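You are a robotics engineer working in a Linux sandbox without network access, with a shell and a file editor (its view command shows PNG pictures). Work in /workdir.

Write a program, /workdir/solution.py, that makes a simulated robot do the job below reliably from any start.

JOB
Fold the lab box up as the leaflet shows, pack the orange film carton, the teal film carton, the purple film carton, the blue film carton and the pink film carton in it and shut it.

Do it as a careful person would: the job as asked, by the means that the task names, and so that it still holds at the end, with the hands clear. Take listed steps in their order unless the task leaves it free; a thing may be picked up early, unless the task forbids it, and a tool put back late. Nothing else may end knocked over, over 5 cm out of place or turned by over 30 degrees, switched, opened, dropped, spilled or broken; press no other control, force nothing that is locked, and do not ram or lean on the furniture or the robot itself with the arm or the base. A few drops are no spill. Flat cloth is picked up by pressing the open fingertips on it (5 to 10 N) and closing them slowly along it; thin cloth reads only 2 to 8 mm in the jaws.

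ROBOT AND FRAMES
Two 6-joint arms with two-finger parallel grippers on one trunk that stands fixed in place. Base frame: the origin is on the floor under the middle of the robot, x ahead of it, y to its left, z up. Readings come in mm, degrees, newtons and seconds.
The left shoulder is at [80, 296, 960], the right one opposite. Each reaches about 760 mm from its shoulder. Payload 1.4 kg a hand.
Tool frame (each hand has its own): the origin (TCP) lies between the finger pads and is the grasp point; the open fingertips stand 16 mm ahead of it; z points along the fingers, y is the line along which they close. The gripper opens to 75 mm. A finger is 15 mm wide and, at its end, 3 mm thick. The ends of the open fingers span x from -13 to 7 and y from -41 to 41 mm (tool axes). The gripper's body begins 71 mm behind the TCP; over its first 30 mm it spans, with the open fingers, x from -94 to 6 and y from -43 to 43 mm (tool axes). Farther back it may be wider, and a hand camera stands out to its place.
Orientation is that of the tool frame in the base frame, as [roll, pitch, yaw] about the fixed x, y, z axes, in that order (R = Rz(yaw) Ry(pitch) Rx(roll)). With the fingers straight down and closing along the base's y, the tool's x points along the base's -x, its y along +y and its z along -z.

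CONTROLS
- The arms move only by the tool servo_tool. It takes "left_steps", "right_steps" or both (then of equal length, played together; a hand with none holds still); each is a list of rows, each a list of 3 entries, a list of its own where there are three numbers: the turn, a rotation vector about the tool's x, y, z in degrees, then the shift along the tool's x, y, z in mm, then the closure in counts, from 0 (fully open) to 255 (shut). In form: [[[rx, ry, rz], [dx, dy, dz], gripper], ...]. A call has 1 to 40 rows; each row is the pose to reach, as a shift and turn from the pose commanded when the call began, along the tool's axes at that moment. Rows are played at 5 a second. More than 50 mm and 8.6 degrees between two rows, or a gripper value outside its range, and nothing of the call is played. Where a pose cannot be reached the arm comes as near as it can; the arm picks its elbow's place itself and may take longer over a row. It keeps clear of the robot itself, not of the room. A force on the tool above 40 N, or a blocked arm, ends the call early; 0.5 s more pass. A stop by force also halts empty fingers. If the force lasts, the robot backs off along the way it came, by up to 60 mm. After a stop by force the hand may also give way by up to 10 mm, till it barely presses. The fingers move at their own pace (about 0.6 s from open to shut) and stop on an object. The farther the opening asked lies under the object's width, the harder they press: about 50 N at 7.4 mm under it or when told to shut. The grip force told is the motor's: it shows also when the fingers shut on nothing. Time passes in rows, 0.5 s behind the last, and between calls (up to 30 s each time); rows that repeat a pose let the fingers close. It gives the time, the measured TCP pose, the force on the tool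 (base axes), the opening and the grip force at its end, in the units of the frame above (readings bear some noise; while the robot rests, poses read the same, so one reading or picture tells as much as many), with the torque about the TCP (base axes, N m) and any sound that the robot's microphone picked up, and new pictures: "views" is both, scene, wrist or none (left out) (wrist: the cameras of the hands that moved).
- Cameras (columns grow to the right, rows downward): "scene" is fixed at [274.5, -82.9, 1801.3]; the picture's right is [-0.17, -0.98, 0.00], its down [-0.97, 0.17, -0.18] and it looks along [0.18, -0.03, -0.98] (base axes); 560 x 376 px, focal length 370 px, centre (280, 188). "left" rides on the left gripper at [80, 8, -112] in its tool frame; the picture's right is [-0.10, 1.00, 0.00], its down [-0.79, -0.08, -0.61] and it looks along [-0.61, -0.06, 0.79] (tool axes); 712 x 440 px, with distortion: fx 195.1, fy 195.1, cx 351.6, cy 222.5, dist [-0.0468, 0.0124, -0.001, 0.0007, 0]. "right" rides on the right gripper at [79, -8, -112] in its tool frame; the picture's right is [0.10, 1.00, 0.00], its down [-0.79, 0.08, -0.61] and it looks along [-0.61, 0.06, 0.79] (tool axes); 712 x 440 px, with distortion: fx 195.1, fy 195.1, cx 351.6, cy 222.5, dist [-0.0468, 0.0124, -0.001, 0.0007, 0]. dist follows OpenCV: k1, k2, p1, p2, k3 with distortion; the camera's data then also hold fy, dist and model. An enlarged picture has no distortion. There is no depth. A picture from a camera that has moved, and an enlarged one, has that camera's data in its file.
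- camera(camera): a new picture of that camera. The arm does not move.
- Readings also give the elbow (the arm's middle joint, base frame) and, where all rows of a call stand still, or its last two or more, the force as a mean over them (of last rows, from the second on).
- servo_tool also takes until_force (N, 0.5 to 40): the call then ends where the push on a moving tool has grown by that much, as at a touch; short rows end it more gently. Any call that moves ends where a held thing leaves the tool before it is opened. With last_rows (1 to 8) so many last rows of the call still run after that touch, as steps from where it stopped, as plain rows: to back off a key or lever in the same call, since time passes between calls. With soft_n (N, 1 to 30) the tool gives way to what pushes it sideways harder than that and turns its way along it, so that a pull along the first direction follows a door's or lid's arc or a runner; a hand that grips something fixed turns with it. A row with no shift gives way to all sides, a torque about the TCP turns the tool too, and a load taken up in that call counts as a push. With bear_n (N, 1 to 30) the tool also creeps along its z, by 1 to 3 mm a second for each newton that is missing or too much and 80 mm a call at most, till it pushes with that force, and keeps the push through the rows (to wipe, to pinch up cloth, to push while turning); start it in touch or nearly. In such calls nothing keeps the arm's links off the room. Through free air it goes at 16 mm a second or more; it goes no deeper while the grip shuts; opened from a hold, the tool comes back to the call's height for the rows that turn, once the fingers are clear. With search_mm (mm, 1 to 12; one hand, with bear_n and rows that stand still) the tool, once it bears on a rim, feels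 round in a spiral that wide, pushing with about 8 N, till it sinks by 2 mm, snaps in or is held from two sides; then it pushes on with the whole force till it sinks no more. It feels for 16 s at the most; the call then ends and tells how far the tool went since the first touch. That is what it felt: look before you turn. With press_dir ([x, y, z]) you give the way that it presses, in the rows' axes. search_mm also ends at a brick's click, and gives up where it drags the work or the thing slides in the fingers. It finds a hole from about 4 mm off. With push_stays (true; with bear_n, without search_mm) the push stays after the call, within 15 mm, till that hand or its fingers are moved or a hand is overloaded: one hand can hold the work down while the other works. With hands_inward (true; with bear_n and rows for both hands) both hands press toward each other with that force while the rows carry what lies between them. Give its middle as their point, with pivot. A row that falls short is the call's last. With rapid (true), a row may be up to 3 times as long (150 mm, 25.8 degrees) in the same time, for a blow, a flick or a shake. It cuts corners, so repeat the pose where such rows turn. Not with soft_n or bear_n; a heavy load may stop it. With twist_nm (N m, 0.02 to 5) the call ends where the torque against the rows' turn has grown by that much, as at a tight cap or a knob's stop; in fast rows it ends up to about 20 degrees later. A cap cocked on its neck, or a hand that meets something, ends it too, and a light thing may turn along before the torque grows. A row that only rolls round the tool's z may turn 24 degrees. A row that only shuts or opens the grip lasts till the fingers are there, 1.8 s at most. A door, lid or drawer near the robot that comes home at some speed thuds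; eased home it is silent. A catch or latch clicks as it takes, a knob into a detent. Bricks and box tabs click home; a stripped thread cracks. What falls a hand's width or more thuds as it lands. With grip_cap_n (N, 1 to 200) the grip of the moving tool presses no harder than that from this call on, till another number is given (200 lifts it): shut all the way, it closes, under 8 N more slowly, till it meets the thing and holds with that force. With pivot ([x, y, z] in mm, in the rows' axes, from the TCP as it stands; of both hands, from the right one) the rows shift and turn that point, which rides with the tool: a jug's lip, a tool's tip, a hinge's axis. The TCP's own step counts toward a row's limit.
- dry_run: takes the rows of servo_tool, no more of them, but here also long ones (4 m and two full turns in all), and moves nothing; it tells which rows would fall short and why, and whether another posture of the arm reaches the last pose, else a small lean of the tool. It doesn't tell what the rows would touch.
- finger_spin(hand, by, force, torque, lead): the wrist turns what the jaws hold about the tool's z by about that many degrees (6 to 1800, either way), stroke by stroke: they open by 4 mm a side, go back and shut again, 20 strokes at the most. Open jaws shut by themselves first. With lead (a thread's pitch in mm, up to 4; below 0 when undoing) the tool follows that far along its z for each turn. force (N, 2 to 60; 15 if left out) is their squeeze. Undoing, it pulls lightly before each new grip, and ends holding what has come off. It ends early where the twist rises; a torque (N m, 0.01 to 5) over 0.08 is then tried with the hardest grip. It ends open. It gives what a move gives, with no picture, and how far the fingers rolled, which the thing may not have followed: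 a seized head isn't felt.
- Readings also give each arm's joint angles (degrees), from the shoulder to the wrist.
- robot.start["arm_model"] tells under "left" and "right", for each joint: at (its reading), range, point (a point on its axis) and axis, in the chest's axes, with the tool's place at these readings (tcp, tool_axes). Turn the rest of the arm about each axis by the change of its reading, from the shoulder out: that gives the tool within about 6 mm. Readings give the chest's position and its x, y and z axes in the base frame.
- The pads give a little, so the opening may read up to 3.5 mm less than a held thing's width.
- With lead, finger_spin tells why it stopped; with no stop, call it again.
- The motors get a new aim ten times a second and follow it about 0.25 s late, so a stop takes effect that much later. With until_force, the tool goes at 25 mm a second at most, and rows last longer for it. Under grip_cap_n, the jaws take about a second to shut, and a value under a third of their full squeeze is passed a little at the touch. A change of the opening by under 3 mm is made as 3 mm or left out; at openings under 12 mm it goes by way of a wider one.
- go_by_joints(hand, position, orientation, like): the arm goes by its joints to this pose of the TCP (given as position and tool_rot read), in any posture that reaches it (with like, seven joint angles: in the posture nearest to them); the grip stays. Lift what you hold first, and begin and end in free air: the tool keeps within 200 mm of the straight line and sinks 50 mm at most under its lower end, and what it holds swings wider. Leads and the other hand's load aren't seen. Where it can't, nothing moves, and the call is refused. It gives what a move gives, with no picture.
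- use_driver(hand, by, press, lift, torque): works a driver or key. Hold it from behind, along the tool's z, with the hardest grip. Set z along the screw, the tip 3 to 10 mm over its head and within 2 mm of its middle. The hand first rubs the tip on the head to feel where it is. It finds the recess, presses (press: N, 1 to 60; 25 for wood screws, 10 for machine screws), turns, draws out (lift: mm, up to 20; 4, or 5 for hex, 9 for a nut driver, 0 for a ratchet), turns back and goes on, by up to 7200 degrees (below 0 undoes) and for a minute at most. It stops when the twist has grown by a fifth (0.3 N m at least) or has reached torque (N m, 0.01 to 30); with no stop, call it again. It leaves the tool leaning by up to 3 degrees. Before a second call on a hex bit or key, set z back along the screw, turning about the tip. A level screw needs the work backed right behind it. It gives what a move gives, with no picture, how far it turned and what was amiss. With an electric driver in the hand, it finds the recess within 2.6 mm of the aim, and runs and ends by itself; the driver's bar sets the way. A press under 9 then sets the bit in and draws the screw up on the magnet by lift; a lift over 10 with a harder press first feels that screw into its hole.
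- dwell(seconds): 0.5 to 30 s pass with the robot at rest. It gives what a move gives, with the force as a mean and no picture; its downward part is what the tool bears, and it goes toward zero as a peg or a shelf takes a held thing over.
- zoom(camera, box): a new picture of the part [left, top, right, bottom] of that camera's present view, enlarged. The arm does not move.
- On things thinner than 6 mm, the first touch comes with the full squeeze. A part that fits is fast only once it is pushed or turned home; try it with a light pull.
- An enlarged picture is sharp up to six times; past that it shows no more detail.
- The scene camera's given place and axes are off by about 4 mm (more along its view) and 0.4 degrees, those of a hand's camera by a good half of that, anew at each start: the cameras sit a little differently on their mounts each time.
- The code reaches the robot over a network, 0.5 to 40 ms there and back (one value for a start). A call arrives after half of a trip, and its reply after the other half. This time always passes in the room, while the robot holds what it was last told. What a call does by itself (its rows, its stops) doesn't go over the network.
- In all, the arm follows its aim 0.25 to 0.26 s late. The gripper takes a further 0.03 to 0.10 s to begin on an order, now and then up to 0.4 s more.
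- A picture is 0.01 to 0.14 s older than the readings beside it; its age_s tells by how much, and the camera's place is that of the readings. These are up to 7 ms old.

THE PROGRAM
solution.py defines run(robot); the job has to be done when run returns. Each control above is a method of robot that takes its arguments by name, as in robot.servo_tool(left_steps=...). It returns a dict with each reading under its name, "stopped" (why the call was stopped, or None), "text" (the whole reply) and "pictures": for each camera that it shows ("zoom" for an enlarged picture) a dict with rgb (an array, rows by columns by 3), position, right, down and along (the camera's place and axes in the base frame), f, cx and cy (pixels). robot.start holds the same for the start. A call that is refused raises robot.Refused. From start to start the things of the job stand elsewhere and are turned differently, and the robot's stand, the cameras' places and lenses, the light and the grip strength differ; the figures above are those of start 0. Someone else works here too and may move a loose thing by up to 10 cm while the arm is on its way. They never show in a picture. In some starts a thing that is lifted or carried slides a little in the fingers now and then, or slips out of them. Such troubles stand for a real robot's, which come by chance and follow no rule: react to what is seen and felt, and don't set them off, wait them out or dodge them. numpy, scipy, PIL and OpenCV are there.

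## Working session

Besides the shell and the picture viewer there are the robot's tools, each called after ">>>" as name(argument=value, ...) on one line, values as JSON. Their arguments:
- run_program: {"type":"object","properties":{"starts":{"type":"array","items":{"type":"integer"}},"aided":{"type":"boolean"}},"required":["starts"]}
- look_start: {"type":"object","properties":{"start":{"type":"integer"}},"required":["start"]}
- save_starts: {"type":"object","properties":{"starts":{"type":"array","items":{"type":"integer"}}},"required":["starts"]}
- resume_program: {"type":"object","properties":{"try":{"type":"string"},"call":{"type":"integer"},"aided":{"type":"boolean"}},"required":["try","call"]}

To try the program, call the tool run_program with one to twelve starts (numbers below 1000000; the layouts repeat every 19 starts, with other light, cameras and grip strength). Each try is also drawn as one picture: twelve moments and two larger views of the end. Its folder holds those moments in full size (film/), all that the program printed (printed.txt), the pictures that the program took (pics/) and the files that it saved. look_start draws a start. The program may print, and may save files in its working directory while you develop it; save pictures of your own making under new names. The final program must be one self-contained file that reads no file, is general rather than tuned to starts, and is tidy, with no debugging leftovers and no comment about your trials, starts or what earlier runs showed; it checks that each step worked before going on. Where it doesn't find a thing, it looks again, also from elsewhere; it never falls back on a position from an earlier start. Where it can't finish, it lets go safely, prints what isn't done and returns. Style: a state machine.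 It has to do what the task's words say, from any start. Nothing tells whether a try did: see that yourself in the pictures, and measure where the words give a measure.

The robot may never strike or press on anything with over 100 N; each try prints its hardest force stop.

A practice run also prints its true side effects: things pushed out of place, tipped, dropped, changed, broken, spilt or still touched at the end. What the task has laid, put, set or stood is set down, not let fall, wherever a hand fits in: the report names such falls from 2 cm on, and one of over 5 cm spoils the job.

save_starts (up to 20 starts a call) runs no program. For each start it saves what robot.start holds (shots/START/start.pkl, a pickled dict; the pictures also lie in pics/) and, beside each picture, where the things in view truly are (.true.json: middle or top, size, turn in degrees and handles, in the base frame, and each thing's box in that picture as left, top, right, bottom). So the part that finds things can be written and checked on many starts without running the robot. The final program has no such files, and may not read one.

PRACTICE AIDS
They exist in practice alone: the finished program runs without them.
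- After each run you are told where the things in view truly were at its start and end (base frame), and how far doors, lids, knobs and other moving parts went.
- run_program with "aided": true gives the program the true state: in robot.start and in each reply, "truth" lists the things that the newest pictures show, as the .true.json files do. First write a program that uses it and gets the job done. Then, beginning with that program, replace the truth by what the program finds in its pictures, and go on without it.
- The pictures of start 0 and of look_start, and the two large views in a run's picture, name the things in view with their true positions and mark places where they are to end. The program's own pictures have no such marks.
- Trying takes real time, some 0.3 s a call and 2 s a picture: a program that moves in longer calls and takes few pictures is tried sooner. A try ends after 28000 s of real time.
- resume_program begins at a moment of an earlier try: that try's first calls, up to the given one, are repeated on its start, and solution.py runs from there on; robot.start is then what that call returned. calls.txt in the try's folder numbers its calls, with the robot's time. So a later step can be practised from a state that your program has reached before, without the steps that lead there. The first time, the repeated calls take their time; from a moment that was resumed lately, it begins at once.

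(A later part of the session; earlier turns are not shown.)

```bash
cd /workdir; cat src/k_fold.py
```

```text
# ---------------------------------------------------------------- folding

OVER_LID = 190   # a height at which the hands pass over the raised lid


class PanelGrip:
    """A hand that straddles a flat panel: the inner fingertip by its crease, the outer one at its edge.
    The frame stands on the table under the crease, with x towards the edge. A lean is towards -x."""

    PRESS = 25

    def __init__(self, rig, hand, frame, length, yaw):
        self.rig, self.hand, self.frame, self.length, self.yaw = rig, hand, frame, length, yaw
        self.arm, self.x = rig.arms[hand], -8.0

    def aim(self, lean, opening, press=0, up=0, width=None):
        at = (0, np.sign(self.yaw) * ((width or opening) / 2 + 1.5), TIP[2])
        return Aim(self.frame, (self.x, 0, CARD + up), rot("y", -lean) @ rot("z", self.yaw), opening, at, (0, 0, -press))

    def move(self, *aims, **options):
        self.rig.move(self.hand, *aims, **options)

    def stroke(self, angle):
        """Pinch the panel, which rests at `angle`, and roll over the inner tip, so that the outer one lifts the edge."""
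        span, lean = self.length * np.cos(np.radians(angle + 6)), -3 if angle < 5 else -1.5
        wide, opening = span + 16, span + 1
        self.rig.travel(self.hand, self.aim(-3, wide, up=self.length))
        self.move(self.aim(-3, wide, up=8), self.aim(-3, wide, 4, up=-2), self.aim(-3, wide, 10),
                  self.aim(lean, wide, self.PRESS), pace=7)
        self.x = -6.0
        try:
            self.move(*[self.aim(lean, opening + gap, self.PRESS) for gap in (10.5, 7, 3.5, 0, 0)])
            if self.arm.grip < (9 if angle < 7 else 20):
                opening -= 3.2
                self.move(*[self.aim(lean + 1, opening, self.PRESS)] * 2)
            for lean, seconds in ((15, 3), (24, 7)) if angle < 7 else ((22, 3), (35, 8)):
                self.move(self.aim(lean, opening, self.PRESS, width=span), pace=2.4)
                self.rig.wait(seconds)
            self.move(self.aim(lean, opening + 5, 6))
        except Trouble:
            lean = np.degrees(np.arcsin((inverse(self.frame) @ self.arm.pose)[0, 2]))
        self.move(self.aim(lean, span + 12), self.aim(lean, wide, up=12), self.aim(0, wide, up=12))


def about(angle, below, above):
    return angle - below, angle + above


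class Folder:
    """The moves that fold the box. Places are in the box's frame."""

    # For each hand: where it looks from, as place, lean and yaw.
    VIEWS = {"left": {"tray": ((0, 100, 90), 15, -90), "near side": ((-50, 70, 85), 20, -15), "far side": ((75, 90, 85), 15, -95),
                      "front": ((40, 150, 80), 30, 0), "inner": ((40, 160, 80), 30, 0), "lid": ((0, 20, 110), 25, -40)},
             "right": {"tray": ((0, -100, 90), 15, -90), "near side": ((-50, -70, 85), 20, -15), "far side": ((60, -90, 85), 15, -95),
                       "near wing": ((-45, -240, 80), 25, -15), "far wing": ((65, -230, 85), 20, -95), "flap": ((30, -290, 70), 35, 0)}}
    # For each panel that is lifted off the table: its length, the place along the crease and the hand's yaw.
    FLAT = {"side": (47.7, 0, -90), "wing": (39.1, -212, 90), "flap": (39.1, -10, 0), "inner": (45.2, -12, 0)}
    # For each panel that is laid over: the place along the crease, the right hand's lean, yaw and pitch, and its last push.
    LAYING = {"far side": (-15, 20, 65, 0, 13), "near side": (-33, 24, -90, -2, 9), "flap": (-10, 20, 0, 0, 4),
              "near wing": (-212, 20, 62, 0, 6), "far wing": (-212, 20, 50, 0, 6)}

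    def __init__(self, rig, sight):
        self.rig, self.sight = rig, sight

    def angle(self, name):
        return self.sight.angles[name]

    def aim(self, hand, place, lean=0, yaw=0, opening=0, at=TIP, force=(0, 0, 0), pitch=0):
        return Aim(self.sight.box, place, tilt(hand, lean, yaw, pitch), opening, at, force)

    def crease(self, name, along):
        _, point, axis, _ = PANELS[name]
        outward = np.degrees(np.arctan2(axis[0], -axis[1]))
        return self.sight.box @ pose(rot("z", outward), (*(point + along * np.abs(axis)), 0)), outward

    def inspect(self, hand, view, loose=None, moved=3.0):
        """Look at the box; if that fails, again from farther off."""
        place, lean, yaw = self.VIEWS[hand][view]
        for up, turn in ((0, 0), (40, 25), (90, 0)):
            self.rig.travel(hand, self.aim(hand, np.add(place, (0, 0, up)), lean, yaw + turn))
            if self.sight.look(hand, loose, moved):
                return
        raise Trouble("the box is not to be seen")

    def hold(self, hand, place, lean, yaw, force=20):
        """Pin the box to the table with shut fingers."""
        def above(up, press=0):
            return self.aim(hand, np.add(place, (0, 0, up)), lean, yaw, force=(0, 0, -press))

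        self.rig.travel(hand, above(70))
        self.sight.look(hand)
        self.rig.move(hand, above(70), above(12), pace=15)
        self.rig.move(hand, above(-2, 4), above(0, force), above(0, force), pace=6)

    def slide(self, x, y, tolerance=7):
        """Slide the blank over the table under two fingertips. Returns False if it no longer lay where it had been."""
        rig, goal, along = self.rig, on_table(x, y), {"left": 95, "right": -115}

        def finger(hand, s, up=0, press=0, pull=0):
            spot = (np.clip(330 - apply(start, (0, along[hand], 0))[0], 10, 75), along[hand], 1 + up)
            way = unit(apply(goal, spot) - apply(start, spot) + 1e-6)
            return Aim(np.eye(4), apply(blend(start, goal, s), spot), tilt(hand, 20, -70), 0, force=pull * way - (0, 0, press))

        for _ in range(10):
            start = self.sight.box
            if np.abs((start - goal)[:2, 3]).max() < tolerance and abs(yaw_of(start)) < tolerance / 2.3:
                return True
            for hand in sorted(HANDS, key=lambda hand: abs(rig.arms[hand].pose[1, 3] - start[1, 3])):
                rig.travel(hand, finger(hand, 0, 60))
            self.sight.look("left")
            if np.linalg.norm((self.sight.box - start)[:2, 3]) > 15:
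                return False
            rig.move_together({hand: [finger(hand, 0, 12), finger(hand, 0, 0, 6),
                                      *[finger(hand, s, 0, 7, 4) for s in (0, 0.25, 0.5, 0.75, 1, 1)],
                                      finger(hand, 1, 0, 6), finger(hand, 1, 30)] for hand in HANDS}, pace=6)
            self.sight.state[PLACE] = x, y, 0
            rig.rest("right")
            self.inspect("left", "front", moved=25)
        raise Trouble("the blank does not slide")

    def carry(self, x, y):
        """Move the tray by its front wall."""
        def grip(frame, z, opening):
            return Aim(frame, (0, 73, z), np.eye(3), opening)

        goal = on_table(x, y)
        self.rig.rest("right")
        for _ in range(4):
            self.inspect("left", "front", moved=6)
            box = self.sight.box
            if np.linalg.norm((box - goal)[:2, 3]) < 9 and abs(yaw_of(box)) < 3:
                return
            self.rig.travel("left", grip(box, 70, 35))
            self.rig.move("left", grip(box, 15, 35), *[grip(box, 15, 0)] * 5, pace=12)
            self.rig.move("left", grip(box, 17, 0), grip(goal, 17, 0), grip(goal, 15, 0), pace=8)
            self.sight.state[PLACE] = x, y, 0
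            self.rig.set_jaws("left", 35)
        raise Trouble("the tray could not be moved")

    def lift(self, hand, name, least=30):
        """Work a flat panel up, stroke by stroke, till a fingertip fits under it."""
        length, along, yaw = self.FLAT[name.split()[-1]]
        for _ in range(7):
            if self.angle(name) > least:
                return
            frame, outward = self.crease(name, along)
            PanelGrip(self.rig, hand, frame, length, wrap(yaw - outward)).stroke(max(self.angle(name), 0))
            self.inspect(hand, name, {name: about(self.angle(name), 6, 30)})
        raise Trouble(f"the {name} does not come up")

    def lay_over(self, name, top):
        """Get the right hand under a lifted panel and lay it over to `top` degrees for a while."""
        length, (along, *posture, press) = self.FLAT[name.split()[-1]][0], self.LAYING[name]
        frame, outward = self.crease(name, along)
        turn = rot("z", -outward) @ tilt("right", *posture)

        def low(x, z, push=0):
            return Aim(frame, (x, 0, z), turn, 0, force=(-push, 0, 0))

        def on(angle, push=0, up=0):
            place = rot("y", -angle) @ (length - 10, 0, -1.5) + (4 * np.sin(np.radians(angle)), 0, 1.5 + up)
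            return Aim(frame, place, turn, 0, force=rot("y", -angle) @ (0, 0, push))

        edge = length * np.cos(np.radians(min(self.angle(name), 80)))
        self.rig.travel("right", low(edge + 20, 60))
        under = [low(edge + 20, 8), low(edge + 6, 8, 2), low(length * 0.55, 16, 4)]
        self.rig.move("right", *(under if self.angle(name) < 60 else [on(50)]),
                      *[on(angle, np.interp(angle, (110, 140), (3, press))) for angle in np.linspace(80, top, 14)], pace=5)
        self.rig.wait(12)
        self.rig.move("right", on(top - 10), on(top * 0.75), on(top * 0.6, up=3), on(top * 0.45, up=3),
                      on(top * 0.3, up=15), pace=8)
        self.inspect("right", name, {name: (self.angle(name) - 10, 115), **{ear: (-45, 4) for ear in carried_by(name)[1:]}})

    def set_crease(self, name, least, top, bend):
        """A crease keeps about two thirds of its fold: bend(name, top) ever farther till it rests at `least` or more."""
        for _ in range(4):
            before = self.angle(name)
            if before >= least:
                return
            bend(name, top)
            if self.angle(name) > least - 30:
                top += np.clip((least + 3 - self.angle(name)) / 0.65, 5, 18)
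            if least - 6 < self.angle(name) < before + 1:
                return
        if self.angle(name) < least - 6:
            raise Trouble(f"the {name} springs back to {self.angle(name):.0f} degrees")

    def swing_ear(self, name, top):
        """Push an ear round to `top` degrees for a while."""
        side, hand = PANELS[name][0], "left" if "front" in name else "right"
        spot = np.sign(PANELS[name][3][0]) * (110, EAR_Y + 38)

        def on(angle, push=0, up=0):
            ear = panel_poses({side: self.angle(side), name: angle})[name]
            return self.aim(hand, apply(ear, (*spot, 0)) + (0, 0, up), 15, 65, 0, (7, 0, 16), ear[:3, 2] * push)

        first = self.angle(name) - 45
        self.rig.travel(hand, on(first, up=45))
        self.rig.move(hand, *[on(angle, max(angle, 0) / 60 * (angle > first)) for angle in np.linspace(first, top, 14)], pace=12)
        self.rig.wait(9)
        self.rig.move(hand, *[on(angle) for angle in np.linspace(top, 40, 8)], pace=15)
        self.inspect(hand, "tray", {side: about(self.angle(side), 24, 12), name: (first + 35, 116)})

    def nudge_side(self, name, top):
        """Push a side that has sagged outward a little past upright."""
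        def at(x, z=36):
            return self.aim("left", (np.sign(PANELS[name][1][0]) * x, 30, z), 25, 70)

        pushed = at(HALF_X + 3 - 36 * np.tan(np.radians(min(top, 120) - 90)))
        self.rig.travel("left", at(115, 70))
        self.rig.move("left", at(115), pushed, pushed, at(105), pace=7)
        self.inspect("left", "tray", {name: (60, 105)})

    def persist(self, hand, aims, pace=4, **options):
        """A panel that snaps away from a finger stops both arms; then both take their work up again."""
        other = other_hand(hand)
        holding = self.rig.arms[other].aim
        try:
            self.rig.move(hand, *aims, pace=pace, **options)
        except Trouble:
            self.rig.move_together({hand: aims[-1:], other: [holding]}, pace=4)

    def roll_front(self):
        """Raise the front wall, fold its inner half over the ears and clasp the two lightly.
        The hand ends tipped aside, which leaves room for the other one."""
        def rolling(y, z, lean, opening, inward, down):
            return self.aim("left", (-55, y, z), lean, 0, opening, (0, -opening / 2, 16), (0, -inward, -down),
                            pitch=np.interp(lean, (0, 28), (24, 5)))

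        from_flat = [(192, 2, 45, 0, 0, 1), (165, 2, 45, 0, 1, 1), (146, 35, 45, 0, 1, -1), (124, 66, 35, 0, 2, -1),
                     (84, 80, 28, 42, 2, 0), (58, 71, 28, 42, 2, 4)]
        sprung_back = [(98, 64, 45, 72, 0, 0), (72, 66, 45, 70, 1, 0), (55, 75, 45, 66, 2, 0), (52, 66, 32, 48, 2, 3)]
        way = np.array((from_flat if self.angle("front") < 20 else sprung_back) + [
            (47, 54, 24, 42, 0, 8), (46, 36, 12, 40, -1, 8), (50, 24, 0, 32, -2, 6), (58, 24, 0, 22, 0, 4)], float)
        self.rig.travel("left", rolling(*way[0] + (0, 28, 0, 0, 0, -way[0, 5])))
        self.sight.expect({"front": 45, "rim": 30, "inner": 72}, 10)
        for a, b in zip(way, way[1:]):
            count = int(max(np.linalg.norm((b - a)[:2]) / 6, abs(b - a)[3] / 4, 1))
            self.persist("left", [rolling(*point) for point in np.linspace(a, b, count + 1)])
        self.persist("left", [rolling(71, 27, 0, 0, 0, 0)] * 7, grip_cap_n=14)

    def press_tabs(self, clicks):
        """Press on the rim with the right hand till the tabs are heard, which makes more than so many clicks.
        The left one squeezes the wall, which brings the tabs over their slots, and lets go, so that they can sink."""
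        def over(y, z, lean=56, down=0):
            return Aim(self.sight.box, (50, y, z), rot("z", 13) @ tilt("right", lean, 20), 0, (-8, -3.5, 16), (0, 0, -down))

        def clasp(opening, cap):
            self.persist("left", [Aim.of(clasping, opening)] * 8, grip_cap_n=cap)

        clasping = self.rig.arms["left"].aim.pose
        self.persist("right", [Aim.of(self.rig.arms["right"].aim.pose, 0), self.aim("right", (10, -65, 70), 36, -70),
                               over(-30, 90, 45), over(20, 85)], pace=15)
        self.sight.expect({"front": 90, "rim": 45, "inner": 130, "far front ear": 90, "near front ear": 90})
        self.sight.look("right")
        self.sight.expect({"front": 45, "rim": 30, "inner": 72}, 10)
        for y, lean in ((83, 62), (78, 65), (88, 65)):
            self.persist("right", [over(y, 75), over(y, 62), over(y, 53, down=2), *[over(y, 53, lean, 24)] * 5], pace=6)
            for _ in range(3):
                clasp(14, 200)
                if self.rig.clicks > clicks:
                    break
                clasp(0, 22)
            self.persist("right", [over(y, 53), over(y, 80)], pace=6)
            if self.rig.clicks > clicks:
                break
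        self.persist("right", [over(-30, 100, 45)], pace=15)
        clasp(40, 200)

    def bend_back_wall(self, name, top):
        """Pinch the near wing, lift the lid by it and stand the back wall up for a while."""
        def wing(back, lid, opening, up=0, push=0):
            frame = self.sight.box @ panel_poses({"back": back, "lid": lid - back})["lid"]
            return Aim(frame, (-76, -185, 15 + up), tilt("right", 48, -90), opening, force=rot("x", lid - back) @ (0, 0, push))

        back, lid = self.angle("back"), self.angle("back") + self.angle("lid")
        self.hold("left", (35, 15, CARD), 38, -45, 28)
        self.rig.travel("right", wing(back, lid, 24, up=55))
        self.rig.move("right", wing(back, lid, 24), *[wing(back, lid, 0)] * 4, pace=10)
        if not 1 < self.rig.arms["right"].opening < 8:
            raise Trouble("the wing was missed")
        self.rig.move("right", *[wing(back, angle, 0) for angle in np.linspace(lid, 60, 7)], pace=8)
        self.rig.move("right", *[wing(angle, 60, 0, push=5) for angle in np.linspace(back, min(top, 100), 7)[1:]], pace=5)
        self.rig.wait(10)
        self.rig.move("right", wing(70, 60, 0), wing(45, 60, 0), pace=6)
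        self.rig.rest("left")
        self.rig.move("right", *[wing(45, 60, 24)] * 3, wing(45, 60, 24, up=40), pace=10)
        self.rig.move("right", Aim.of(shift(-35, 0, 0) @ self.rig.arms["right"].aim.pose, 24),
                      self.aim("right", (-110, -230, 160), 10, -60))
        self.rig.rest("right", OVER_LID)
        self.sight.expect({"lid": 0}, 1)
        self.inspect("left", "lid", {"back": (0, 70)})

    def on_lid(self, back, lid, lean, opening, push=0, pull=0, off=0):
        """The right hand with its upper fingertip on the lid; the lower one backs the back wall up."""
        panel = panel_poses({"back": back, "lid": lid})["lid"]
        return self.aim("right", apply(panel, (0, -184.3, -1 - off)), lean, 0, opening, (0, opening / 2 + 1.5, 16),
                        panel[:3, :3] @ (0, -pull, push))

    def bring_lid_over(self):
        """Swing the lid up and over till it stands ajar. Returns the lid angle at which the right hand aims."""
        self.hold("left", (0, 68, 49), 45, 0, 18)
        self.rig.travel("right", self.aim("right", (0, -310, 100), 50), OVER_LID)
        self.rig.move("right", self.aim("right", (0, -275, 55), 55), self.on_lid(self.angle("back"), 0, 55, 0, off=15), pace=15)
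        way = np.array([(55, 8, 55, 0, 0, 0), (80, 18, 50, 40, 1, 0), (90, 30, 45, 74, 2, 1), (90, 45, 42, 74, 4, 2),
                        (90, 60, 39, 74, 5, 1)], float)
        self.rig.move("right", *[self.on_lid(*point) for a, b in zip(way, way[1:]) for point in np.linspace(a, b, 9)], pace=6)
        self.rig.move("left", self.aim("left", (0, 68, 49), 45), self.aim("left", (0, 72, 62), 45),
                      self.aim("left", (0, 115, 75), 35), pace=10)
        self.rig.travel("left", self.aim("left", (0, 125, 85), 35))
        self.sight.expect({"back": 90})
        aimed = 60
        for _ in range(5):
            if not self.sight.look("left", {"lid": (30, 85), "flap": (20, 100)}):
                raise Trouble("the lid is not to be seen")
            if self.angle("lid") > 62:
                break
            aimed += 0.8 * (65 - self.angle("lid"))
            self.rig.move("right", self.on_lid(90, aimed, 39, 74, 5, 1), pace=4)
        self.rig.move("right", self.on_lid(90, aimed, 39, 74))
        return aimed

    def tuck_flap(self, aimed):
        """Bend the flap in with a fingertip and lower the lid till the flap is behind the front wall."""
        def tip(y, z):
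            return self.aim("left", (0, y, z), 25, 0, 50, (0, 25, 16))

        def on_flap(lid, flap, push=0):
            panel = panel_poses({"back": 90, "lid": lid, "flap": flap})["flap"]
            return self.aim("left", apply(panel, (0, -293, -2)), 25, 0, 50, (0, 25, 16), panel[:3, 2] * push)

        lid = self.angle("lid")
        self.rig.move("left", tip(150, 95), tip(120, 125))
        self.rig.move("left", on_flap(lid, self.angle("flap") - 38), on_flap(lid, 40), on_flap(lid, 70), on_flap(lid, 90, 2), on_flap(lid, 115, 4), pace=3)
        self.rig.move_together({"left": [on_flap(79, 115, 4)], "right": [self.on_lid(90, aimed + 80 - lid, 37, 74, 3, 1)]}, pace=3)
        self.rig.move("left", tip(66, 58), tip(100, 80), tip(150, 90), pace=6)

    def press_lid(self):
        self.rig.move("right", self.on_lid(90, 90, 28, 74, 7), pace=3)
        self.rig.wait(10)
        self.rig.move("right", self.on_lid(90, 90, 28, 74), self.on_lid(90, 90, 20, 74, off=10),
                      self.on_lid(90, 90, 20, 74, off=80), pace=5)
```

```bash
cd /workdir; cat src/z_job.py; cat src/f_motion.py
```

```text
# ---------------------------------------------------------------- the job, as a state machine

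BLANK_AT, TRAY_AT, LID_AT, FAR_WING_AT, PACK_AT = (346, 45), (370, 40), (360, 100), (325, 100), (345, 20)
# Where the box and the hands come lower than a carton's top while the box is folded, as x and y ranges.
WORK_AREAS = (((150, 505), (-265, 230)), ((150, 538), (-80, 60)), ((230, 420), (230, 360)), ((150, 300), (-380, 0)))
OPEN_BOX = {"floor": 0, "back": 35, "lid": 0, "flap": 60}   # the creases that are not square while it is packed


class Job:
    """Each state does one step, checks it and names the next state. After trouble it is entered anew."""

    def __init__(self, robot):
        self.rig = Rig(robot)
        self.sight = Sight(self.rig)
        self.folder, self.packer = Folder(self.rig, self.sight), Packer(self.rig, self.sight)
        self.handled = []

    def run(self, state="survey"):
        troubles, reason = 0, "it took too many steps"
        for _ in range(90):
            try:
                state, troubles = getattr(self, state)(), 0
            except Trouble as trouble:
                troubles, reason = troubles + 1, trouble
                self.withdraw()
            if state == "done":
                print("The box is folded, packed and shut.")
                return
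            if troubles == 4:
                break
        self.withdraw()
        print(f"Not done: '{state.replace('_', ' ')}' and all that follows it, because {reason}.")

    def withdraw(self):
        """Put down what is held, let go of the box and take both hands away."""
        with suppress(Trouble):
            self.packer.unload()
        for hand in sorted(HANDS, key=lambda hand: -self.rig.arms[hand].aim.force[2]):
            arm = self.rig.arms[hand]
            for _ in range(3):
                with suppress(Trouble):
                    self.rig.move(hand, *[Aim.of(arm.pose, arm.opening + 14 * (arm.grip > 3 and arm.opening > 1))] * 4, grip_cap_n=200)
                    self.rig.rest(hand, self.packer.clear_height())
                    break

    def survey(self):
        """Find the blank and the cartons, and learn each arm's errors from views of the blank."""
        rig, sight, views = self.rig, self.sight, []
        for hand in HANDS:
            rig.jump(hand, pose(DOWN, (300, 300 * SIDE[hand], 980)))
        for hand in HANDS:
            overview, *others = self.packer.survey_aims(hand)
            for aim in (overview, *others):
                rig.travel(hand, aim)
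                if sight.look(hand, moved=0, turned_by=180):
                    views.append(sight.last)
                    break
            else:
                raise Trouble("the blank is not to be seen")
            self.measure_mount(hand)
            closer = [Aim(np.eye(4), np.multiply(place, (1, SIDE[hand], 1)), tilt(hand, *turn), WIDEST) for place, turn in (
                ((390, 70, 830), (0, -75)), ((350, 170, 850), (40, 0)), ((340, 110, 860), (15, 60)), ((330, 110, 880), (0, -20, 30)))]
            for aim in closer + others:
                rig.travel(hand, aim)
                if sight.look(hand, moved=0):
                    views.append(sight.last)
            rig.rest(hand)
        views = [(view, sight.redone(view, state)) for view, state in views]
        for name in CARTONS:
            self.packer.cartons[name] = find_carton([(view.picture, view.camera(state)) for view, state in views], name)
            if self.packer.cartons[name] is None:
                self.packer.search([name])
        self.packer.table = TableMap(views, panel_corners(sight.state), [corners_of(*item) for item in self.packer.cartons.items()])
        return "clear_space"

    def measure_mount(self, hand):
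        """Find the camera's place on the hand from its view of the fingertips over the card."""
        arm, found = self.rig.arms[hand], []
        for along in ((90, 60, 20) if hand == "left" else (-190, -150, -60)):
            x, y, _ = apply(self.sight.box, (20, along, 0))
            T = Aim(np.eye(4), (max(x - 45, 290), y, TABLE + 65), np.eye(3), WIDEST).pose
            self.rig.travel(hand, Aim.of(arm.raised(T, 0), WIDEST), 60)
            picture = Picture(self.rig.call("zoom", camera=hand, box=[275, 155, 430, 250])["pictures"]["zoom"])
            mount = mount_from_fingertips(picture, arm.mount, WIDEST)
            if mount is not None and np.linalg.norm(mount - arm.mount) < 10:
                found.append(mount)
        if found:
            arm.mount = np.median(found, axis=0)

    def blank_on_its_way(self):
        steps = np.repeat([self.sight.state], 8, axis=0)
        steps[:, PLACE] = np.linspace(self.sight.state[PLACE], (*BLANK_AT, 0), 8)
        return footprint([np.vstack(panel_corners(state)) for state in steps])

    def clear_space(self):
        """Move the cartons that lie where the box is to be folded, and those that it would put out of reach.
        A carton for which its hand finds no room is laid in the middle, for the other hand."""
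        packer, open_box = self.packer, self.sight.state.copy()
        open_box[PLACE], open_box[ANGLES] = (*PACK_AT, 0), [OPEN_BOX.get(name, 90) for name in PANELS]
        barred = footprint([list(product(*area)) for area in WORK_AREAS]) | widened(self.blank_on_its_way(), 10)
        middle = footprint([list(product((300, 450), (-80, 80)))])
        packer.search(list(packer.lost))
        in_the_way = [name for name, T in packer.cartons.items() if (footprint([corners_of(name, T)]) & barred).any()]
        awkward = [name for name, T in packer.cartons.items() if not packer.handy(name, open_box)(T)]
        for name, cells in [*product(in_the_way, [widened(barred, 8)]), *product(in_the_way, [~middle]),
                            *product(awkward, [widened(barred, 8)])]:
            plan = packer.plan_move(name, cells, open_box)
            if plan:
                packer.move(name, *plan)
                return "clear_space"
        if in_the_way:
            packer.lost.update(in_the_way)
            raise Trouble("there is no room to fold the box")
        return "place_blank"

    def place_blank(self):
        return "lift_sides" if self.folder.slide(*BLANK_AT) else "clear_space"

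    def lift_sides(self):
        self.rig.rest("right")
        self.folder.inspect("left", "tray")
        for name in ("far side", "near side"):
            self.folder.lift("left", name)
        return "fold_sides"

    def fold_sides(self):
        folder = self.folder
        for name, place, pinned in (("far side", BLANK_AT, (-8, 50, CARD)), ("near side", TRAY_AT, (25, 58, CARD))):
            if folder.angle(name) < 80:
                folder.slide(*place, tolerance=12)
                self.rig.rest("right")
                folder.hold("left", pinned, 36, -90, 25)
                folder.set_crease(name, 85, 156, folder.lay_over)
        return "fold_ears"

    def fold_ears(self):
        folder = self.folder
        for hand, holder, end in (("right", "left", "back"), ("left", "right", "front")):
            self.rig.rest(hand)
            folder.hold(holder, (-4, 50 * SIDE[holder], CARD), 33, -90)
            for name, top in ((f"far {end} ear", 130), (f"near {end} ear", 138)):
                folder.set_crease(name, 78, top, folder.swing_ear)
        for name in ("far side", "near side"):
            folder.set_crease(name, 82, 106, folder.nudge_side)
        return "roll_front_wall"

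    def roll_front_wall(self):
        folder, loose = self.folder, {"front": (10, 96)}
        if not self.rig.arms["right"].aim.force.any():
            folder.hold("right", (-4, -50, CARD), 33, -90)
        folder.inspect("left", "front", loose if folder.angle("front") > 20 else None)
        folder.lift("left", "inner", 11)
        clicks = self.rig.clicks
        folder.roll_front()
        folder.press_tabs(clicks)
        if self.rig.clicks > clicks:
            self.sight.expect({"rim": 88, "inner": 92})
        folder.inspect("left", "front", loose)
        if folder.angle("front") < 82:
            raise Trouble("the tabs do not hold")
        self.sight.expect({"front": 90, "rim": 88, "inner": 92, "far side": 90, "near side": 90,
                           "far front ear": 90, "near front ear": 90}, 1)
        return "square_back_ears"

    def square_back_ears(self):
        """The sides are firm now. The back wall can rise only if the ears are out of its way."""
        folder, ears = self.folder, ("far back ear", "near back ear")
        self.rig.rest("left")
        self.rig.rest("right")
        folder.hold("left", (0, 68, 49), 45, 0, 18)
        folder.inspect("right", "tray", {name: about(folder.angle(name), 20, 20) for name in ears})
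        for name, top in zip(ears, (133, 142)):
            folder.set_crease(name, 86, top, folder.swing_ear)
        return "crease_lid"

    def crease_lid(self):
        """Crease the flap and the wings while the lid still lies on the table."""
        folder = self.folder
        for place, panels in ((LID_AT, [("flap", 58, 112), ("near wing", 87, 150)]), (FAR_WING_AT, [("far wing", 87, 147)])):
            if all(folder.angle(name) > least - 6 for name, least, *_ in panels):
                continue
            folder.carry(*place)
            self.rig.rest("left")
            folder.inspect("right", "flap")
            for name, *_ in panels:
                folder.lift("right", name)
            self.rig.rest("right")
            folder.hold("left", (0, -150, CARD), 35, -20)
            for panel in panels:
                folder.set_crease(*panel, folder.lay_over)
        return "raise_back_wall"

    def raise_back_wall(self):
        self.folder.carry(*PACK_AT)
        self.folder.inspect("right", "near wing")
        self.rig.rest("right")
        self.folder.set_crease("back", 25, 90, self.folder.bend_back_wall)
        return "pack"

    def pack(self):
        """Pack one carton, the long ones first; or else lay one where it can be packed from."""
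        packer = self.packer
        packer.search(list(packer.lost))
        left = [name for name in CARTONS if name not in packer.packed]
        if not left:
            return "shut"
        due = [name for name in left if CARTONS[name][0] == CARTONS[left[0]][0]]
        barred = widened(footprint(panel_corners(self.sight.state)), 30)
        options = [(packer.pack, name, packer.plan_packing) for name in due]
        options += [(packer.move, name, lambda name: packer.plan_move(name, barred, self.sight.state))
                    for name in sorted(left, key=self.handled.count)]
        for act, name, planner in options:
            plan = planner(name)
            if plan:
                self.handled.append(name)
                act(name, *plan)
                return "pack"
        packer.lost.update(left)
        raise Trouble("a carton is out of reach")

    def shut(self):
        folder = self.folder
        self.rig.rest("right", OVER_LID)
        folder.tuck_flap(folder.bring_lid_over())
        folder.press_lid()
        self.rig.rest("right", OVER_LID)
        self.sight.expect({"back": 88, "flap": 85})
        folder.inspect("left", "front", {"lid": (10, 98)})
        self.rig.rest("left")
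        if folder.angle("lid") < 89:
            self.sight.expect({"back": 37})
            raise Trouble("the lid does not stay shut")
        return "done"


def run(robot):
    Job(robot).run()


# ---------------------------------------------------------------- moving the soft arms

STIFFNESS = np.array([80, 80, 80, 10, 10, 10.0])          # N m per radian
STICTION = np.array([0.42, 1.05, 0.78, 0.6, 0.62, 0.6])   # degrees by which a joint trails its command
SAG = np.array([0, 0.17, 0.11, 0.03, 0, 0])
TIP = (0, 0, 16)
WIDEST = 75


class Trouble(Exception):
    """A step did not go as it should."""


def tilt(hand, lean=0.0, yaw=0.0, pitch=0.0):
    """A turn from straight down, mirrored for the right hand. A lean points the fingers towards
    the other hand's side, a pitch points them ahead."""
    return rot("y", -pitch) @ rot("x", -lean * SIDE[hand]) @ rot("z", yaw * SIDE[hand])


class Aim:
    """Where a hand is to be: its point `at` on `place` of a frame, turned from straight down by `turn`,
    with the fingers at `opening` and that point pushing with `force`."""

    def __init__(self, frame, place, turn, opening, at=TIP, force=(0, 0, 0)):
        rotation = frame[:3, :3] @ turn @ DOWN
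        self.at, self.opening = np.array(at, float), opening
        self.pose = pose(rotation, apply(frame, place) - rotation @ self.at)
        self.force = frame[:3, :3] @ np.array(force, float)

    @staticmethod
    def of(T, opening, at=TIP, force=(0, 0, 0)):
        return Aim(np.eye(4), apply(T, at), T[:3, :3] @ DOWN, opening, at, force)

    def rows_from(self, start, pace):
        way = np.linalg.norm(apply(self.pose, self.at) - apply(start.pose, self.at))
        turn = np.linalg.norm(turn_of(start.pose[:3, :3].T @ self.pose[:3, :3]))
        push = np.abs(self.force - start.force) / (1.5, 1.5, 6)
        return int(np.ceil(max(1, way / pace, turn / min(pace / 2, 8), *push) - 0.01))

    def part_from(self, start, s):
        pivot = shift(*self.at)
        T = blend(start.pose @ pivot, self.pose @ pivot, s) @ inverse(pivot)
        return Aim.of(T, self.opening, (1 - s) * start.at + s * self.at, (1 - s) * start.force + s * self.force)


class Arm:
    def __init__(self, hand, reply):
        self.hand = hand
        self.error = NO_ERROR
        self.heading = np.zeros(6)   # the way each joint last went
        self.read(reply)
        self.forget_command()
        self.mount = inverse(self.reading) @ Picture(reply["pictures"][hand]).place

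    def read(self, reply):
        def get(name):
            return reply[f"{self.hand}_{name}"]
        self.reading = pose(Rotation.from_euler("xyz", get("tool_rot"), degrees=True).as_matrix(), get("position"))
        self.joints = np.delete(get("joint angles"), 2)
        self.joints = self.joints + droop(self.hand, self.joints)
        self.opening, self.grip, self.force = get("opening"), get("grip_force"), np.array(get("contact_force"))

    @property
    def pose(self):
        return forward(self.hand, self.joints, self.error)

    def reaches(self, T, margin=3):
        return joints_for(self.hand, T, self.error)[1] > margin

    def raised(self, T, height):
        """A pose lifted till the fingertips are that high over the table, and drawn in till the arm reaches it."""
        T = shift(0, 0, max(TABLE + height - apply(T, TIP)[2], 0)) @ T
        inward = unit((arm_base(self.hand) - T[:3, 3]) * (1, 1, 0))
        poses = (shift(*(inward * way)) @ T for way in range(0, 200, 4))
        return next((U for U in poses if self.reaches(U, 2)), T)

    def forget_command(self):
        self.command, self.aim = self.reading, Aim.of(self.pose, self.opening)

    def commands(self, aims):
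        """The poses to command so that friction, sag and load leave the hand at these aims."""
        last = self.joints
        for aim in aims:
            q = joints_for(self.hand, aim.pose, self.error)[0]
            self.heading = np.clip(self.heading + (q - last) / 0.03, -1, 1)
            T, points, axes = chain(self.hand, q)
            torque = np.cross(axes, apply(T, aim.at) - points) @ aim.force / 1000
            lead = STICTION * self.heading - SAG - droop(self.hand, q) + np.degrees(torque / STIFFNESS)
            last = q
            yield forward(self.hand, np.clip(q + lead, JOINT_RANGE[:, 0] + 1.5, JOINT_RANGE[:, 1] - 1.5))


class Rig:
    """The robot's controls, in terms of aims."""

    def __init__(self, robot):
        self.robot, self.clicks = robot, 0
        self.arms = {hand: Arm(hand, robot.start) for hand in HANDS}

    def call(self, control, **arguments):
        try:
            reply = getattr(self.robot, control)(**arguments)
        except self.robot.Refused as refusal:
            raise Trouble(f"{control} was refused: {refusal}")
        if "left_position" in reply:
            self.clicks += sum(line.count("click") for line in reply["text"].splitlines() if line.startswith("heard"))
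            for arm in self.arms.values():
                arm.read(reply)
        return reply

    def jump(self, hand, T):
        """Go through free air by the joints. This also sets the commanded pose, which drifts, anew."""
        angles = Rotation.from_matrix(T[:3, :3]).as_euler("xyz", degrees=True)
        reply = self.call("go_by_joints", hand=hand, position=T[:3, 3].tolist(), orientation=angles.tolist())
        self.arms[hand].forget_command()
        if reply["stopped"]:
            raise Trouble(reply["stopped"])
        self.arms[hand].command = T

    def travel(self, hand, aim, height=90):
        """Rise to a height over the table, swing across and come down on an aim in free air."""
        arm = self.arms[hand]
        start, end = (arm.raised(a.pose, height) for a in (arm.aim, aim))
        first, last = (joints_for(hand, T, arm.error)[0] for T in (start, end))
        count = int(np.linalg.norm(last - first) / 6) + 2
        swing = [forward(hand, q, arm.error) for q in np.linspace(first, last, count)]
        if arm.aim.force.any():
            self.move(hand, Aim.of(arm.aim.pose, arm.aim.opening))
        self.move(hand, Aim.of(start, arm.aim.opening), *[Aim.of(T, aim.opening) for T in swing[1:]], aim, pace=30)
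        self.jump(hand, arm.command)
        arm.aim = aim

    def rest(self, hand, height=90):
        aim = Aim(np.eye(4), (320, 300 * SIDE[hand], TABLE + 190), np.eye(3), 40)
        if not np.allclose(aim.pose, self.arms[hand].aim.pose, atol=0.5):
            self.travel(hand, aim, height)

    def set_jaws(self, hand, opening, rows=4, **options):
        aim = self.arms[hand].aim
        self.move(hand, *[Aim.of(aim.pose, opening, aim.at, aim.force)] * rows, **options)

    def move(self, hand, *aims, pace=25, **options):
        self.move_together({hand: aims}, pace, **options)

    def move_together(self, paths, pace=25, **options):
        """Lead hands through equally many aims, by at most `pace` mm a row."""
        dense, last = {hand: [] for hand in paths}, {hand: self.arms[hand].aim for hand in paths}
        for aims in zip(*paths.values()):
            count = max(aim.rows_from(last[hand], pace) for hand, aim in zip(paths, aims))
            for hand, aim in zip(paths, aims):
                dense[hand] += [aim.part_from(last[hand], (k + 1) / count) for k in range(count)]
                last[hand] = aim
        poses = {hand: [self.arms[hand].command, *self.arms[hand].commands(dense[hand])] for hand in paths}
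        rows = []
        for k, aims in enumerate(zip(*dense.values())):
            steps = [inverse(p[k]) @ p[k + 1] for p in poses.values()]
            count = 1 + int(max(max(np.linalg.norm(D[:3, 3]) / 48, np.linalg.norm(turn_of(D[:3, :3])) / 8.4)
                                for D in steps))
            rows += [{hand: (blend(poses[hand][k], poses[hand][k + 1], (i + 1) / count), aim)
                      for hand, aim in zip(paths, aims)} for i in range(count)]
        for first in range(0, len(rows), 40):
            self.play(rows[first:first + 40], options)

    def play(self, rows, options):
        steps = {}
        for hand in rows[0]:
            origin = inverse(self.arms[hand].command)
            steps[hand + "_steps"] = [
                [turn_of((origin @ T)[:3, :3]).tolist(), (origin @ T)[:3, 3].tolist(),
                 int(np.clip(round(255 * (1 - aim.opening / WIDEST)), 0, 255))]
                for T, aim in (row[hand] for row in rows)]
        reply = self.call("servo_tool", **steps, **options)
        for hand, (T, aim) in rows[-1].items():
            self.arms[hand].command, self.arms[hand].aim = T, aim
        if reply["stopped"]:
            for arm in self.arms.values():
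                arm.forget_command()
            raise Trouble(reply["stopped"])
        for hand, (T, aim) in rows[-1].items():
            if f"{hand} hand out of reach" in reply["text"]:
                self.arms[hand].forget_command()
                if distance(self.arms[hand].pose, aim.pose) > 20:
                    raise Trouble("a pose was out of reach")

    def wait(self, seconds):
        self.call("dwell", seconds=seconds)

    def picture(self, camera):
        return Picture(self.call("camera", camera=camera)["pictures"][camera])
```

```bash
cd /workdir; cat src/m_pack.py; cat src/h_cartons.py | head -30
```

```text
# ---------------------------------------------------------------- handling the cartons

ROBOT_FRONT = np.array([(x, y, z) for x in (130, 166) for y in range(-380, 381, 10) for z in (817, 841, 865)], float)
# In the box, in the order of packing: where a carton is lowered, where it is slid to, and its yaw.
PLACES = {LONG: [((-30, -15), (-44, -33), 90), ((30, -15), (44, -33), 90), ((0, -15), (0, -33), 90)],
          SHORT: [((22, 31), (32, 31), 0), ((-38, 31), (-32, 31), 0)]}


def corners_of(name, T):
    return apply(T, CUBE * CARTONS[name][0])


def hand_fits(arm, T, opening, obstacles):
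    """Whether the arm reaches a pose, and the hand is clear there of the table and of these points."""
    return (arm.reaches(T) and apply(T, [(112, -24, -100), (112, 24, -100)])[:, 2].min() > TABLE + 16
            and not any_inside(hand_solids(T, opening, True), obstacles))


def tip_height(T, opening):
    """How high the lowest corner of the fingertips is over the table."""
    return apply(T, list(product((7, -8), (-opening / 2 - 2, opening / 2 + 2), TIP[2:])))[:, 2].min() - TABLE


class Grasp:
    """A way to hold a carton: the tool's pose in the carton's frame."""

    def __init__(self, size, hand, flip, pitch, lean, along, gap):
        self.hand, self.opening, self.exact = hand, size[1] + gap + abs(lean) / 3, lean == 0 and abs(pitch) <= 15 and along == 0
        T = Aim(np.eye(4), (along, 0, 0), rot("z", flip) @ rot("x", lean) @ rot("y", -pitch), 0, (0, 0, 9)).pose
        clearance = 3 if not self.exact else size[2] - (21 if size == LONG else 18)
        self.pose = shift(0, 0, clearance - tip_height(on_table(0, 0) @ T, size[1])) @ T
        self.approach = (size[2] - clearance + 14) / -T[2, 2]
        self.cost = abs(pitch) + 3 * abs(lean) + 2 * abs(along) + 3 * (24 - gap)


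GRASPS = {size: sorted((Grasp(size, *choice) for choice in product(
    HANDS, (0, 180), (0, 15, 28, 38, -15, -25), (0, 9, -9, 17, -17, 26, -26, 32, -32), (0, 16, -16), (24, 12))), key=lambda grasp: grasp.cost)
    for size in (LONG, SHORT)}


class Packer:
    SURVEY = (((340, 100, 1000), 8), ((400, 190, 980), 25), ((420, 60, 930), 25))   # places and pitches to look from

    def __init__(self, rig, sight):
        self.rig, self.sight = rig, sight
        self.cartons, self.table = {}, None
        self.packed = {}   # for each carton in the box, its entry of PLACES
        self.load = None   # the hand, the carton in it and the carton's pose in the tool's frame
        self.lost = set()

    def camera_view(self, hand):
        arm = self.rig.arms[hand]
        return self.rig.picture(hand), arm.pose @ arm.mount

    def survey_aims(self, hand):
        return [Aim(np.eye(4), np.multiply(place, (1, SIDE[hand], 1)), tilt(hand, pitch=pitch), WIDEST)
                for place, pitch in self.SURVEY]

    def take_turn(self, hand):
        self.rig.rest(other_hand(hand), self.clear_height())

    def clear_height(self):
        return max(edge_points(self.sight.state)[:, 2].max() - TABLE + 35, 90)

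    def search(self, names):
        """Look all over the table for cartons."""
        if not names:
            return
        views = []
        for hand in HANDS:
            self.take_turn(hand)
            for aim in self.survey_aims(hand):
                self.rig.travel(hand, aim, self.clear_height())
                views.append(self.camera_view(hand))
        for name in names:
            T = find_carton(views, name)
            if T is None:
                raise Trouble(f"the {name} carton is not to be seen")
            self.cartons[name] = T
            self.lost.discard(name)

    def obstacles(self, name, state=None):
        """Points on all that a hand must not touch while it works on this carton, with the box in that state."""
        state = self.sight.state if state is None else state
        lid = apply(panel_places(state)[PANEL_NAMES.index("lid")], list(product(range(-60, 61, 20), range(-250, -100, 20), [CARD])))
        return np.vstack([ROBOT_FRONT, self.table.obstacles, edge_points(state)[::2], lid,
                          *[apply(T, TOP * CARTONS[other][0]) for other, T in self.cartons.items() if other != name]])

    def fits(self, grasp, T, obstacles, opening=None):
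        tool = T @ grasp.pose
        return all(hand_fits(self.rig.arms[grasp.hand], U, opening or grasp.opening, obstacles)
                   for U in (tool, shift(0, 0, 30) @ tool, tool @ shift(0, 0, -grasp.approach)))

    def free_spots(self, name, barred, near):
        """Poses on the bare table, outside the barred cells and off the other cartons; the nearest first."""
        others = footprint([corners_of(other, T) for other, T in self.cartons.items() if other != name])
        free, spots = np.uint8(self.table.free & ~barred & ~widened(others, 14)), []
        for yaw in range(-90, 90, 15):
            shape = footprint([corners_of(name, pose(rot("z", yaw)))], np.full(2, -12 * CELL), (25, 25))
            room = cv2.erode(free, np.uint8(shape))[::3, ::3] > 0
            spots += [(x, y, yaw) for x, y, _ in GRID[::3, ::3][room]]
        return [on_table(*spot) for spot in sorted(spots, key=near)]

    def handy(self, name, open_box):
        """A test of whether a hand could take a carton from a pose into the box, once that is in this state."""
        size, obstacles = CARTONS[name][0], self.obstacles(name, open_box)
        inside = on_table(*open_box[PLACE]) @ pose(rot("z", PLACES[size][0][2]))
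        grasps = [grasp for grasp in GRASPS[size] if grasp.exact and grasp.cost < 20
                  and self.rig.arms[grasp.hand].reaches(inside @ grasp.pose)]
        return lambda T: any(self.fits(grasp, T, obstacles) for grasp in grasps)

    def plan_move(self, name, barred, open_box):
        """A grasp, and a free spot that is handy for packing."""
        size, T, obstacles, handy = CARTONS[name][0], self.cartons[name], self.obstacles(name), self.handy(name, open_box)
        for grasp in islice((grasp for grasp in GRASPS[size] if self.fits(grasp, T, obstacles)), 8):
            x, y, _ = arm_base(grasp.hand)
            spots = self.free_spots(name, barred | (GRID[..., 1] * SIDE[grasp.hand] < -150),
                                    lambda spot: np.hypot(spot[0] - x, spot[1] - y) + 0.5 * np.hypot(*(spot[:2] - T[:2, 3])))
            for spot in spots[:400]:
                if self.fits(grasp, spot, obstacles, size[1] + 12) and handy(spot):
                    return grasp, spot
        return None

    def next_place(self, name):
        return next(place for place in PLACES[CARTONS[name][0]] if place not in self.packed.values())

    def place_in_box(self, name):
        *places, yaw = self.packed.get(name) or self.next_place(name)
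        return [self.sight.box @ pose(rot("z", yaw), (*place, CARD)) for place in places]

    def plan_packing(self, name):
        """A grasp that also fits into the box, and the half turn that the carton is to get there."""
        size, obstacles, places = CARTONS[name][0], self.obstacles(name), self.place_in_box(name)
        for grasp, turn in product(GRASPS[size], (pose(), pose(rot("z", 180)))):
            if (grasp.exact and self.fits(grasp, self.cartons[name], obstacles)
                    and self.fits(grasp, shift(0, 0, 25) @ places[0] @ turn, obstacles, size[1])
                    and all(self.rig.arms[grasp.hand].reaches(place @ turn @ grasp.pose, 5) for place in places)):
                return grasp, turn
        return None

    def settle(self, hand, T, opening):
        """Move to a pose, and make up for what the readings then show to be missing."""
        arm, missing = self.rig.arms[hand], np.zeros(3)
        for _ in range(3):
            self.rig.move(hand, Aim.of(shift(*missing) @ T, opening), pace=10)
            error = apply(T, TIP) - apply(arm.pose, TIP)
            if np.linalg.norm(error[:2]) < 1.5:
                break
            missing += 0.8 * error
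        return shift(missing[0], missing[1], 0)

    def look_closely(self, hand, name):
        """Measure a carton under the hand anew, and note which others have been moved. Returns whether it was seen."""
        view, found = self.camera_view(hand), False
        for other, known in self.cartons.items():
            like, T = max((sighting for sighting in sightings(*view, other) if distance(sighting[1], known) < 130),
                          key=lambda sighting: sighting[0], default=(0, known))
            if like > 0.4 if other == name else like > 0.7 and distance(T, known) > 25 and other not in self.packed:
                self.cartons[other] = T if T[:3, 0] @ known[:3, 0] > 0 else T @ pose(rot("z", 180))
                found |= other == name
        return found

    def pick(self, name, grasp):
        """Take a carton up. Returns its pose in the tool's frame, or None if it no longer lies as planned."""
        hand, arm, planned = grasp.hand, self.rig.arms[grasp.hand], self.cartons[name]
        self.take_turn(hand)
        self.rig.travel(hand, Aim.of(arm.raised(planned @ grasp.pose @ shift(0, 0, -50), 70), grasp.opening), self.clear_height())
        if not self.look_closely(hand, name):
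            self.lost.add(name)
            return None
        tool = self.cartons[name] @ grasp.pose
        if distance(self.cartons[name], planned) > 12 or abs(yaw_of(inverse(planned) @ self.cartons[name])) > 12:
            return None
        tool = self.settle(hand, tool @ shift(0, 0, -grasp.approach), grasp.opening) @ tool
        self.rig.move(hand, *[Aim.of(shift(0, 0, -down) @ tool, grasp.opening)
                              for down in (0, *[tip_height(tool, grasp.opening) + 12] * 2)], pace=6)
        table = tip_height(arm.pose, grasp.opening) + 1   # where the readings put the table that the fingertips now touch
        if table > 14:
            return None
        self.rig.move(hand, Aim.of(shift(0, 0, table) @ tool, grasp.opening), pace=4)
        self.rig.set_jaws(hand, 0, rows=8, grip_cap_n=8)
        width = CARTONS[name][0][1]
        if not width - 5 < arm.opening < width + 9:
            self.rig.set_jaws(hand, grasp.opening, grip_cap_n=200)
            return None
        held = inverse(shift(0, 0, arm.pose[2, 3] - arm.aim.pose[2, 3]) @ grasp.pose)
        self.load = hand, name, held
        self.rig.move(hand, Aim.of(shift(0, 0, 30) @ arm.aim.pose, 0), Aim.of(arm.raised(arm.aim.pose, 70), 0), pace=10)
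        return self.in_hand(hand, name, held)

    def in_hand(self, hand, name, held):
        """Measure how far a carton has slid along the fingers."""
        arm, picture = self.rig.arms[hand], self.rig.picture(hand)
        if arm.opening < 15:
            raise Trouble(f"the {name} carton slipped out")
        fits = [fit_carton(picture, arm.mount, name, reaches, lambda p: held @ shift(p[0], 0, 0), [(0.1,)])
                for _, reaches in colour_patches(picture, name)[-1:]]
        return next((T for like, T in fits if like > 0.5), held)

    def put(self, hand, name, held, lowered, final):
        """Lower a held carton, slide it to its final pose and let go. Returns False if it comes down on something."""
        arm, tool = self.rig.arms[hand], inverse(held)
        lead = self.settle(hand, shift(0, 0, 52 if lowered is not final else 30) @ lowered @ tool, 0)
        self.rig.move(hand, Aim.of(lead @ shift(0, 0, 4) @ lowered @ tool, 0), pace=6)
        if arm.pose[2, 3] - arm.aim.pose[2, 3] > 10:
            return False
        self.rig.move(hand, *[Aim.of(lead @ shift(0, 0, up) @ final @ tool, 0) for up in (3, -4, -4)], pace=4)
        self.load, self.cartons[name] = None, final
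        self.rig.set_jaws(hand, arm.opening + 7, grip_cap_n=200)
        self.rig.move(hand, Aim.of(shift(0, 0, 35) @ arm.aim.pose, arm.aim.opening), pace=7)
        return True

    def lay_down(self, spot):
        hand, name, held = self.load
        self.rig.travel(hand, Aim.of(self.rig.arms[hand].raised(spot @ inverse(held), 70), 0), self.clear_height())
        if not self.put(hand, name, self.in_hand(hand, name, held), spot, spot):
            raise Trouble(f"the {name} carton came down on something")

    def unload(self):
        """After trouble: lay a carton that is still held back where it lay, or note that it is lost."""
        if self.load:
            hand, name, _ = self.load
            arm = self.rig.arms[hand]
            self.lost.add(name)
            try:
                self.rig.set_jaws(hand, 0, rows=8)
                if arm.opening > 20:
                    self.lay_down(self.cartons[name])
            finally:
                self.load = None

    def move(self, name, grasp, spot):
        if self.pick(name, grasp) is not None:
            self.lay_down(spot)

    def pack(self, name, grasp, turn):
        hand, held = grasp.hand, self.pick(name, grasp)
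        if held is None:
            return
        for _ in range(3):
            self.rig.travel(hand, Aim.of(self.rig.arms[hand].raised(self.place_in_box(name)[0] @ turn @ inverse(held), 90), 0), self.clear_height())
            self.sight.look(hand)
            held = self.in_hand(hand, name, held)
            if self.put(hand, name, held, *[place @ turn for place in self.place_in_box(name)]):
                self.packed[name] = self.next_place(name)
                return self.check_box(hand)
        raise Trouble(f"the {name} carton does not go in")

    def check_box(self, hand):
        """Look into the box. A carton that is not in its place there counts as lost."""
        self.rig.move(hand, Aim.of(self.rig.arms[hand].raised(self.rig.arms[hand].aim.pose, 100), WIDEST))
        view = self.sight.look(hand)
        for name in list(self.packed) if view else ():
            self.cartons[name] = self.place_in_box(name)[1]
            if not shows_top(view.picture, view.camera(self.sight.state), name, self.cartons[name]):
                del self.packed[name]
                self.lost.add(name)


# ---------------------------------------------------------------- finding the cartons

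LONG, SHORT = (75.0, 28.0, 28.0), (58.0, 37.0, 37.0)
# name: size, hue, tolerance of the hue, least saturation
CARTONS = {"orange": (LONG, 17, 10, 0.5), "teal": (LONG, 180, 22, 0.3), "purple": (LONG, 272, 26, 0.28),
           "blue": (SHORT, 222, 14, 0.42), "pink": (SHORT, 336, 22, 0.29)}
CUBE = np.array([(x, y, z) for x in (-0.5, 0.5) for y in (-0.5, 0.5) for z in (0, 1)])
TOP = np.array(list(product(np.linspace(-0.5, 0.5, 13), np.linspace(-0.5, 0.5, 6), [1])))
COMPASS = np.array([rot("z", angle)[:2, 0] for angle in range(0, 360, 10)])


def colour_mask(picture, name):
    _, hue, tolerance, saturation = CARTONS[name]
    hsv = cv2.cvtColor(cv2.GaussianBlur(picture.rgb, (0, 0), 0.8), cv2.COLOR_RGB2HSV)
    return np.uint8((np.abs(wrap(hsv[..., 0] - hue)) < tolerance) & (hsv[..., 1] > saturation) & (hsv[..., 1] * hsv[..., 2] > 5))


def shows_top(picture, camera, name, T):
    """Whether a picture has a carton's colour where its top would be at T."""
    return sample(colour_mask(picture, name), picture.project(apply(inverse(camera) @ T, TOP * CARTONS[name][0]))).mean() > 0.25


def colour_patches(picture, name):
    """For the largest patches of a carton's colour: the middle, and how far each reaches all round the compass."""
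    mask = cv2.morphologyEx(colour_mask(picture, name), cv2.MORPH_CLOSE, np.ones((3, 3)))
    contours = cv2.findContours(cv2.morphologyEx(mask, cv2.MORPH_OPEN, np.ones((3, 3))),
                                cv2.RETR_EXTERNAL, cv2.CHAIN_APPROX_NONE)[0]
    return [(contour[:, 0].mean(0), (contour[:, 0] @ COMPASS.T).max(0) + 0.8)
```

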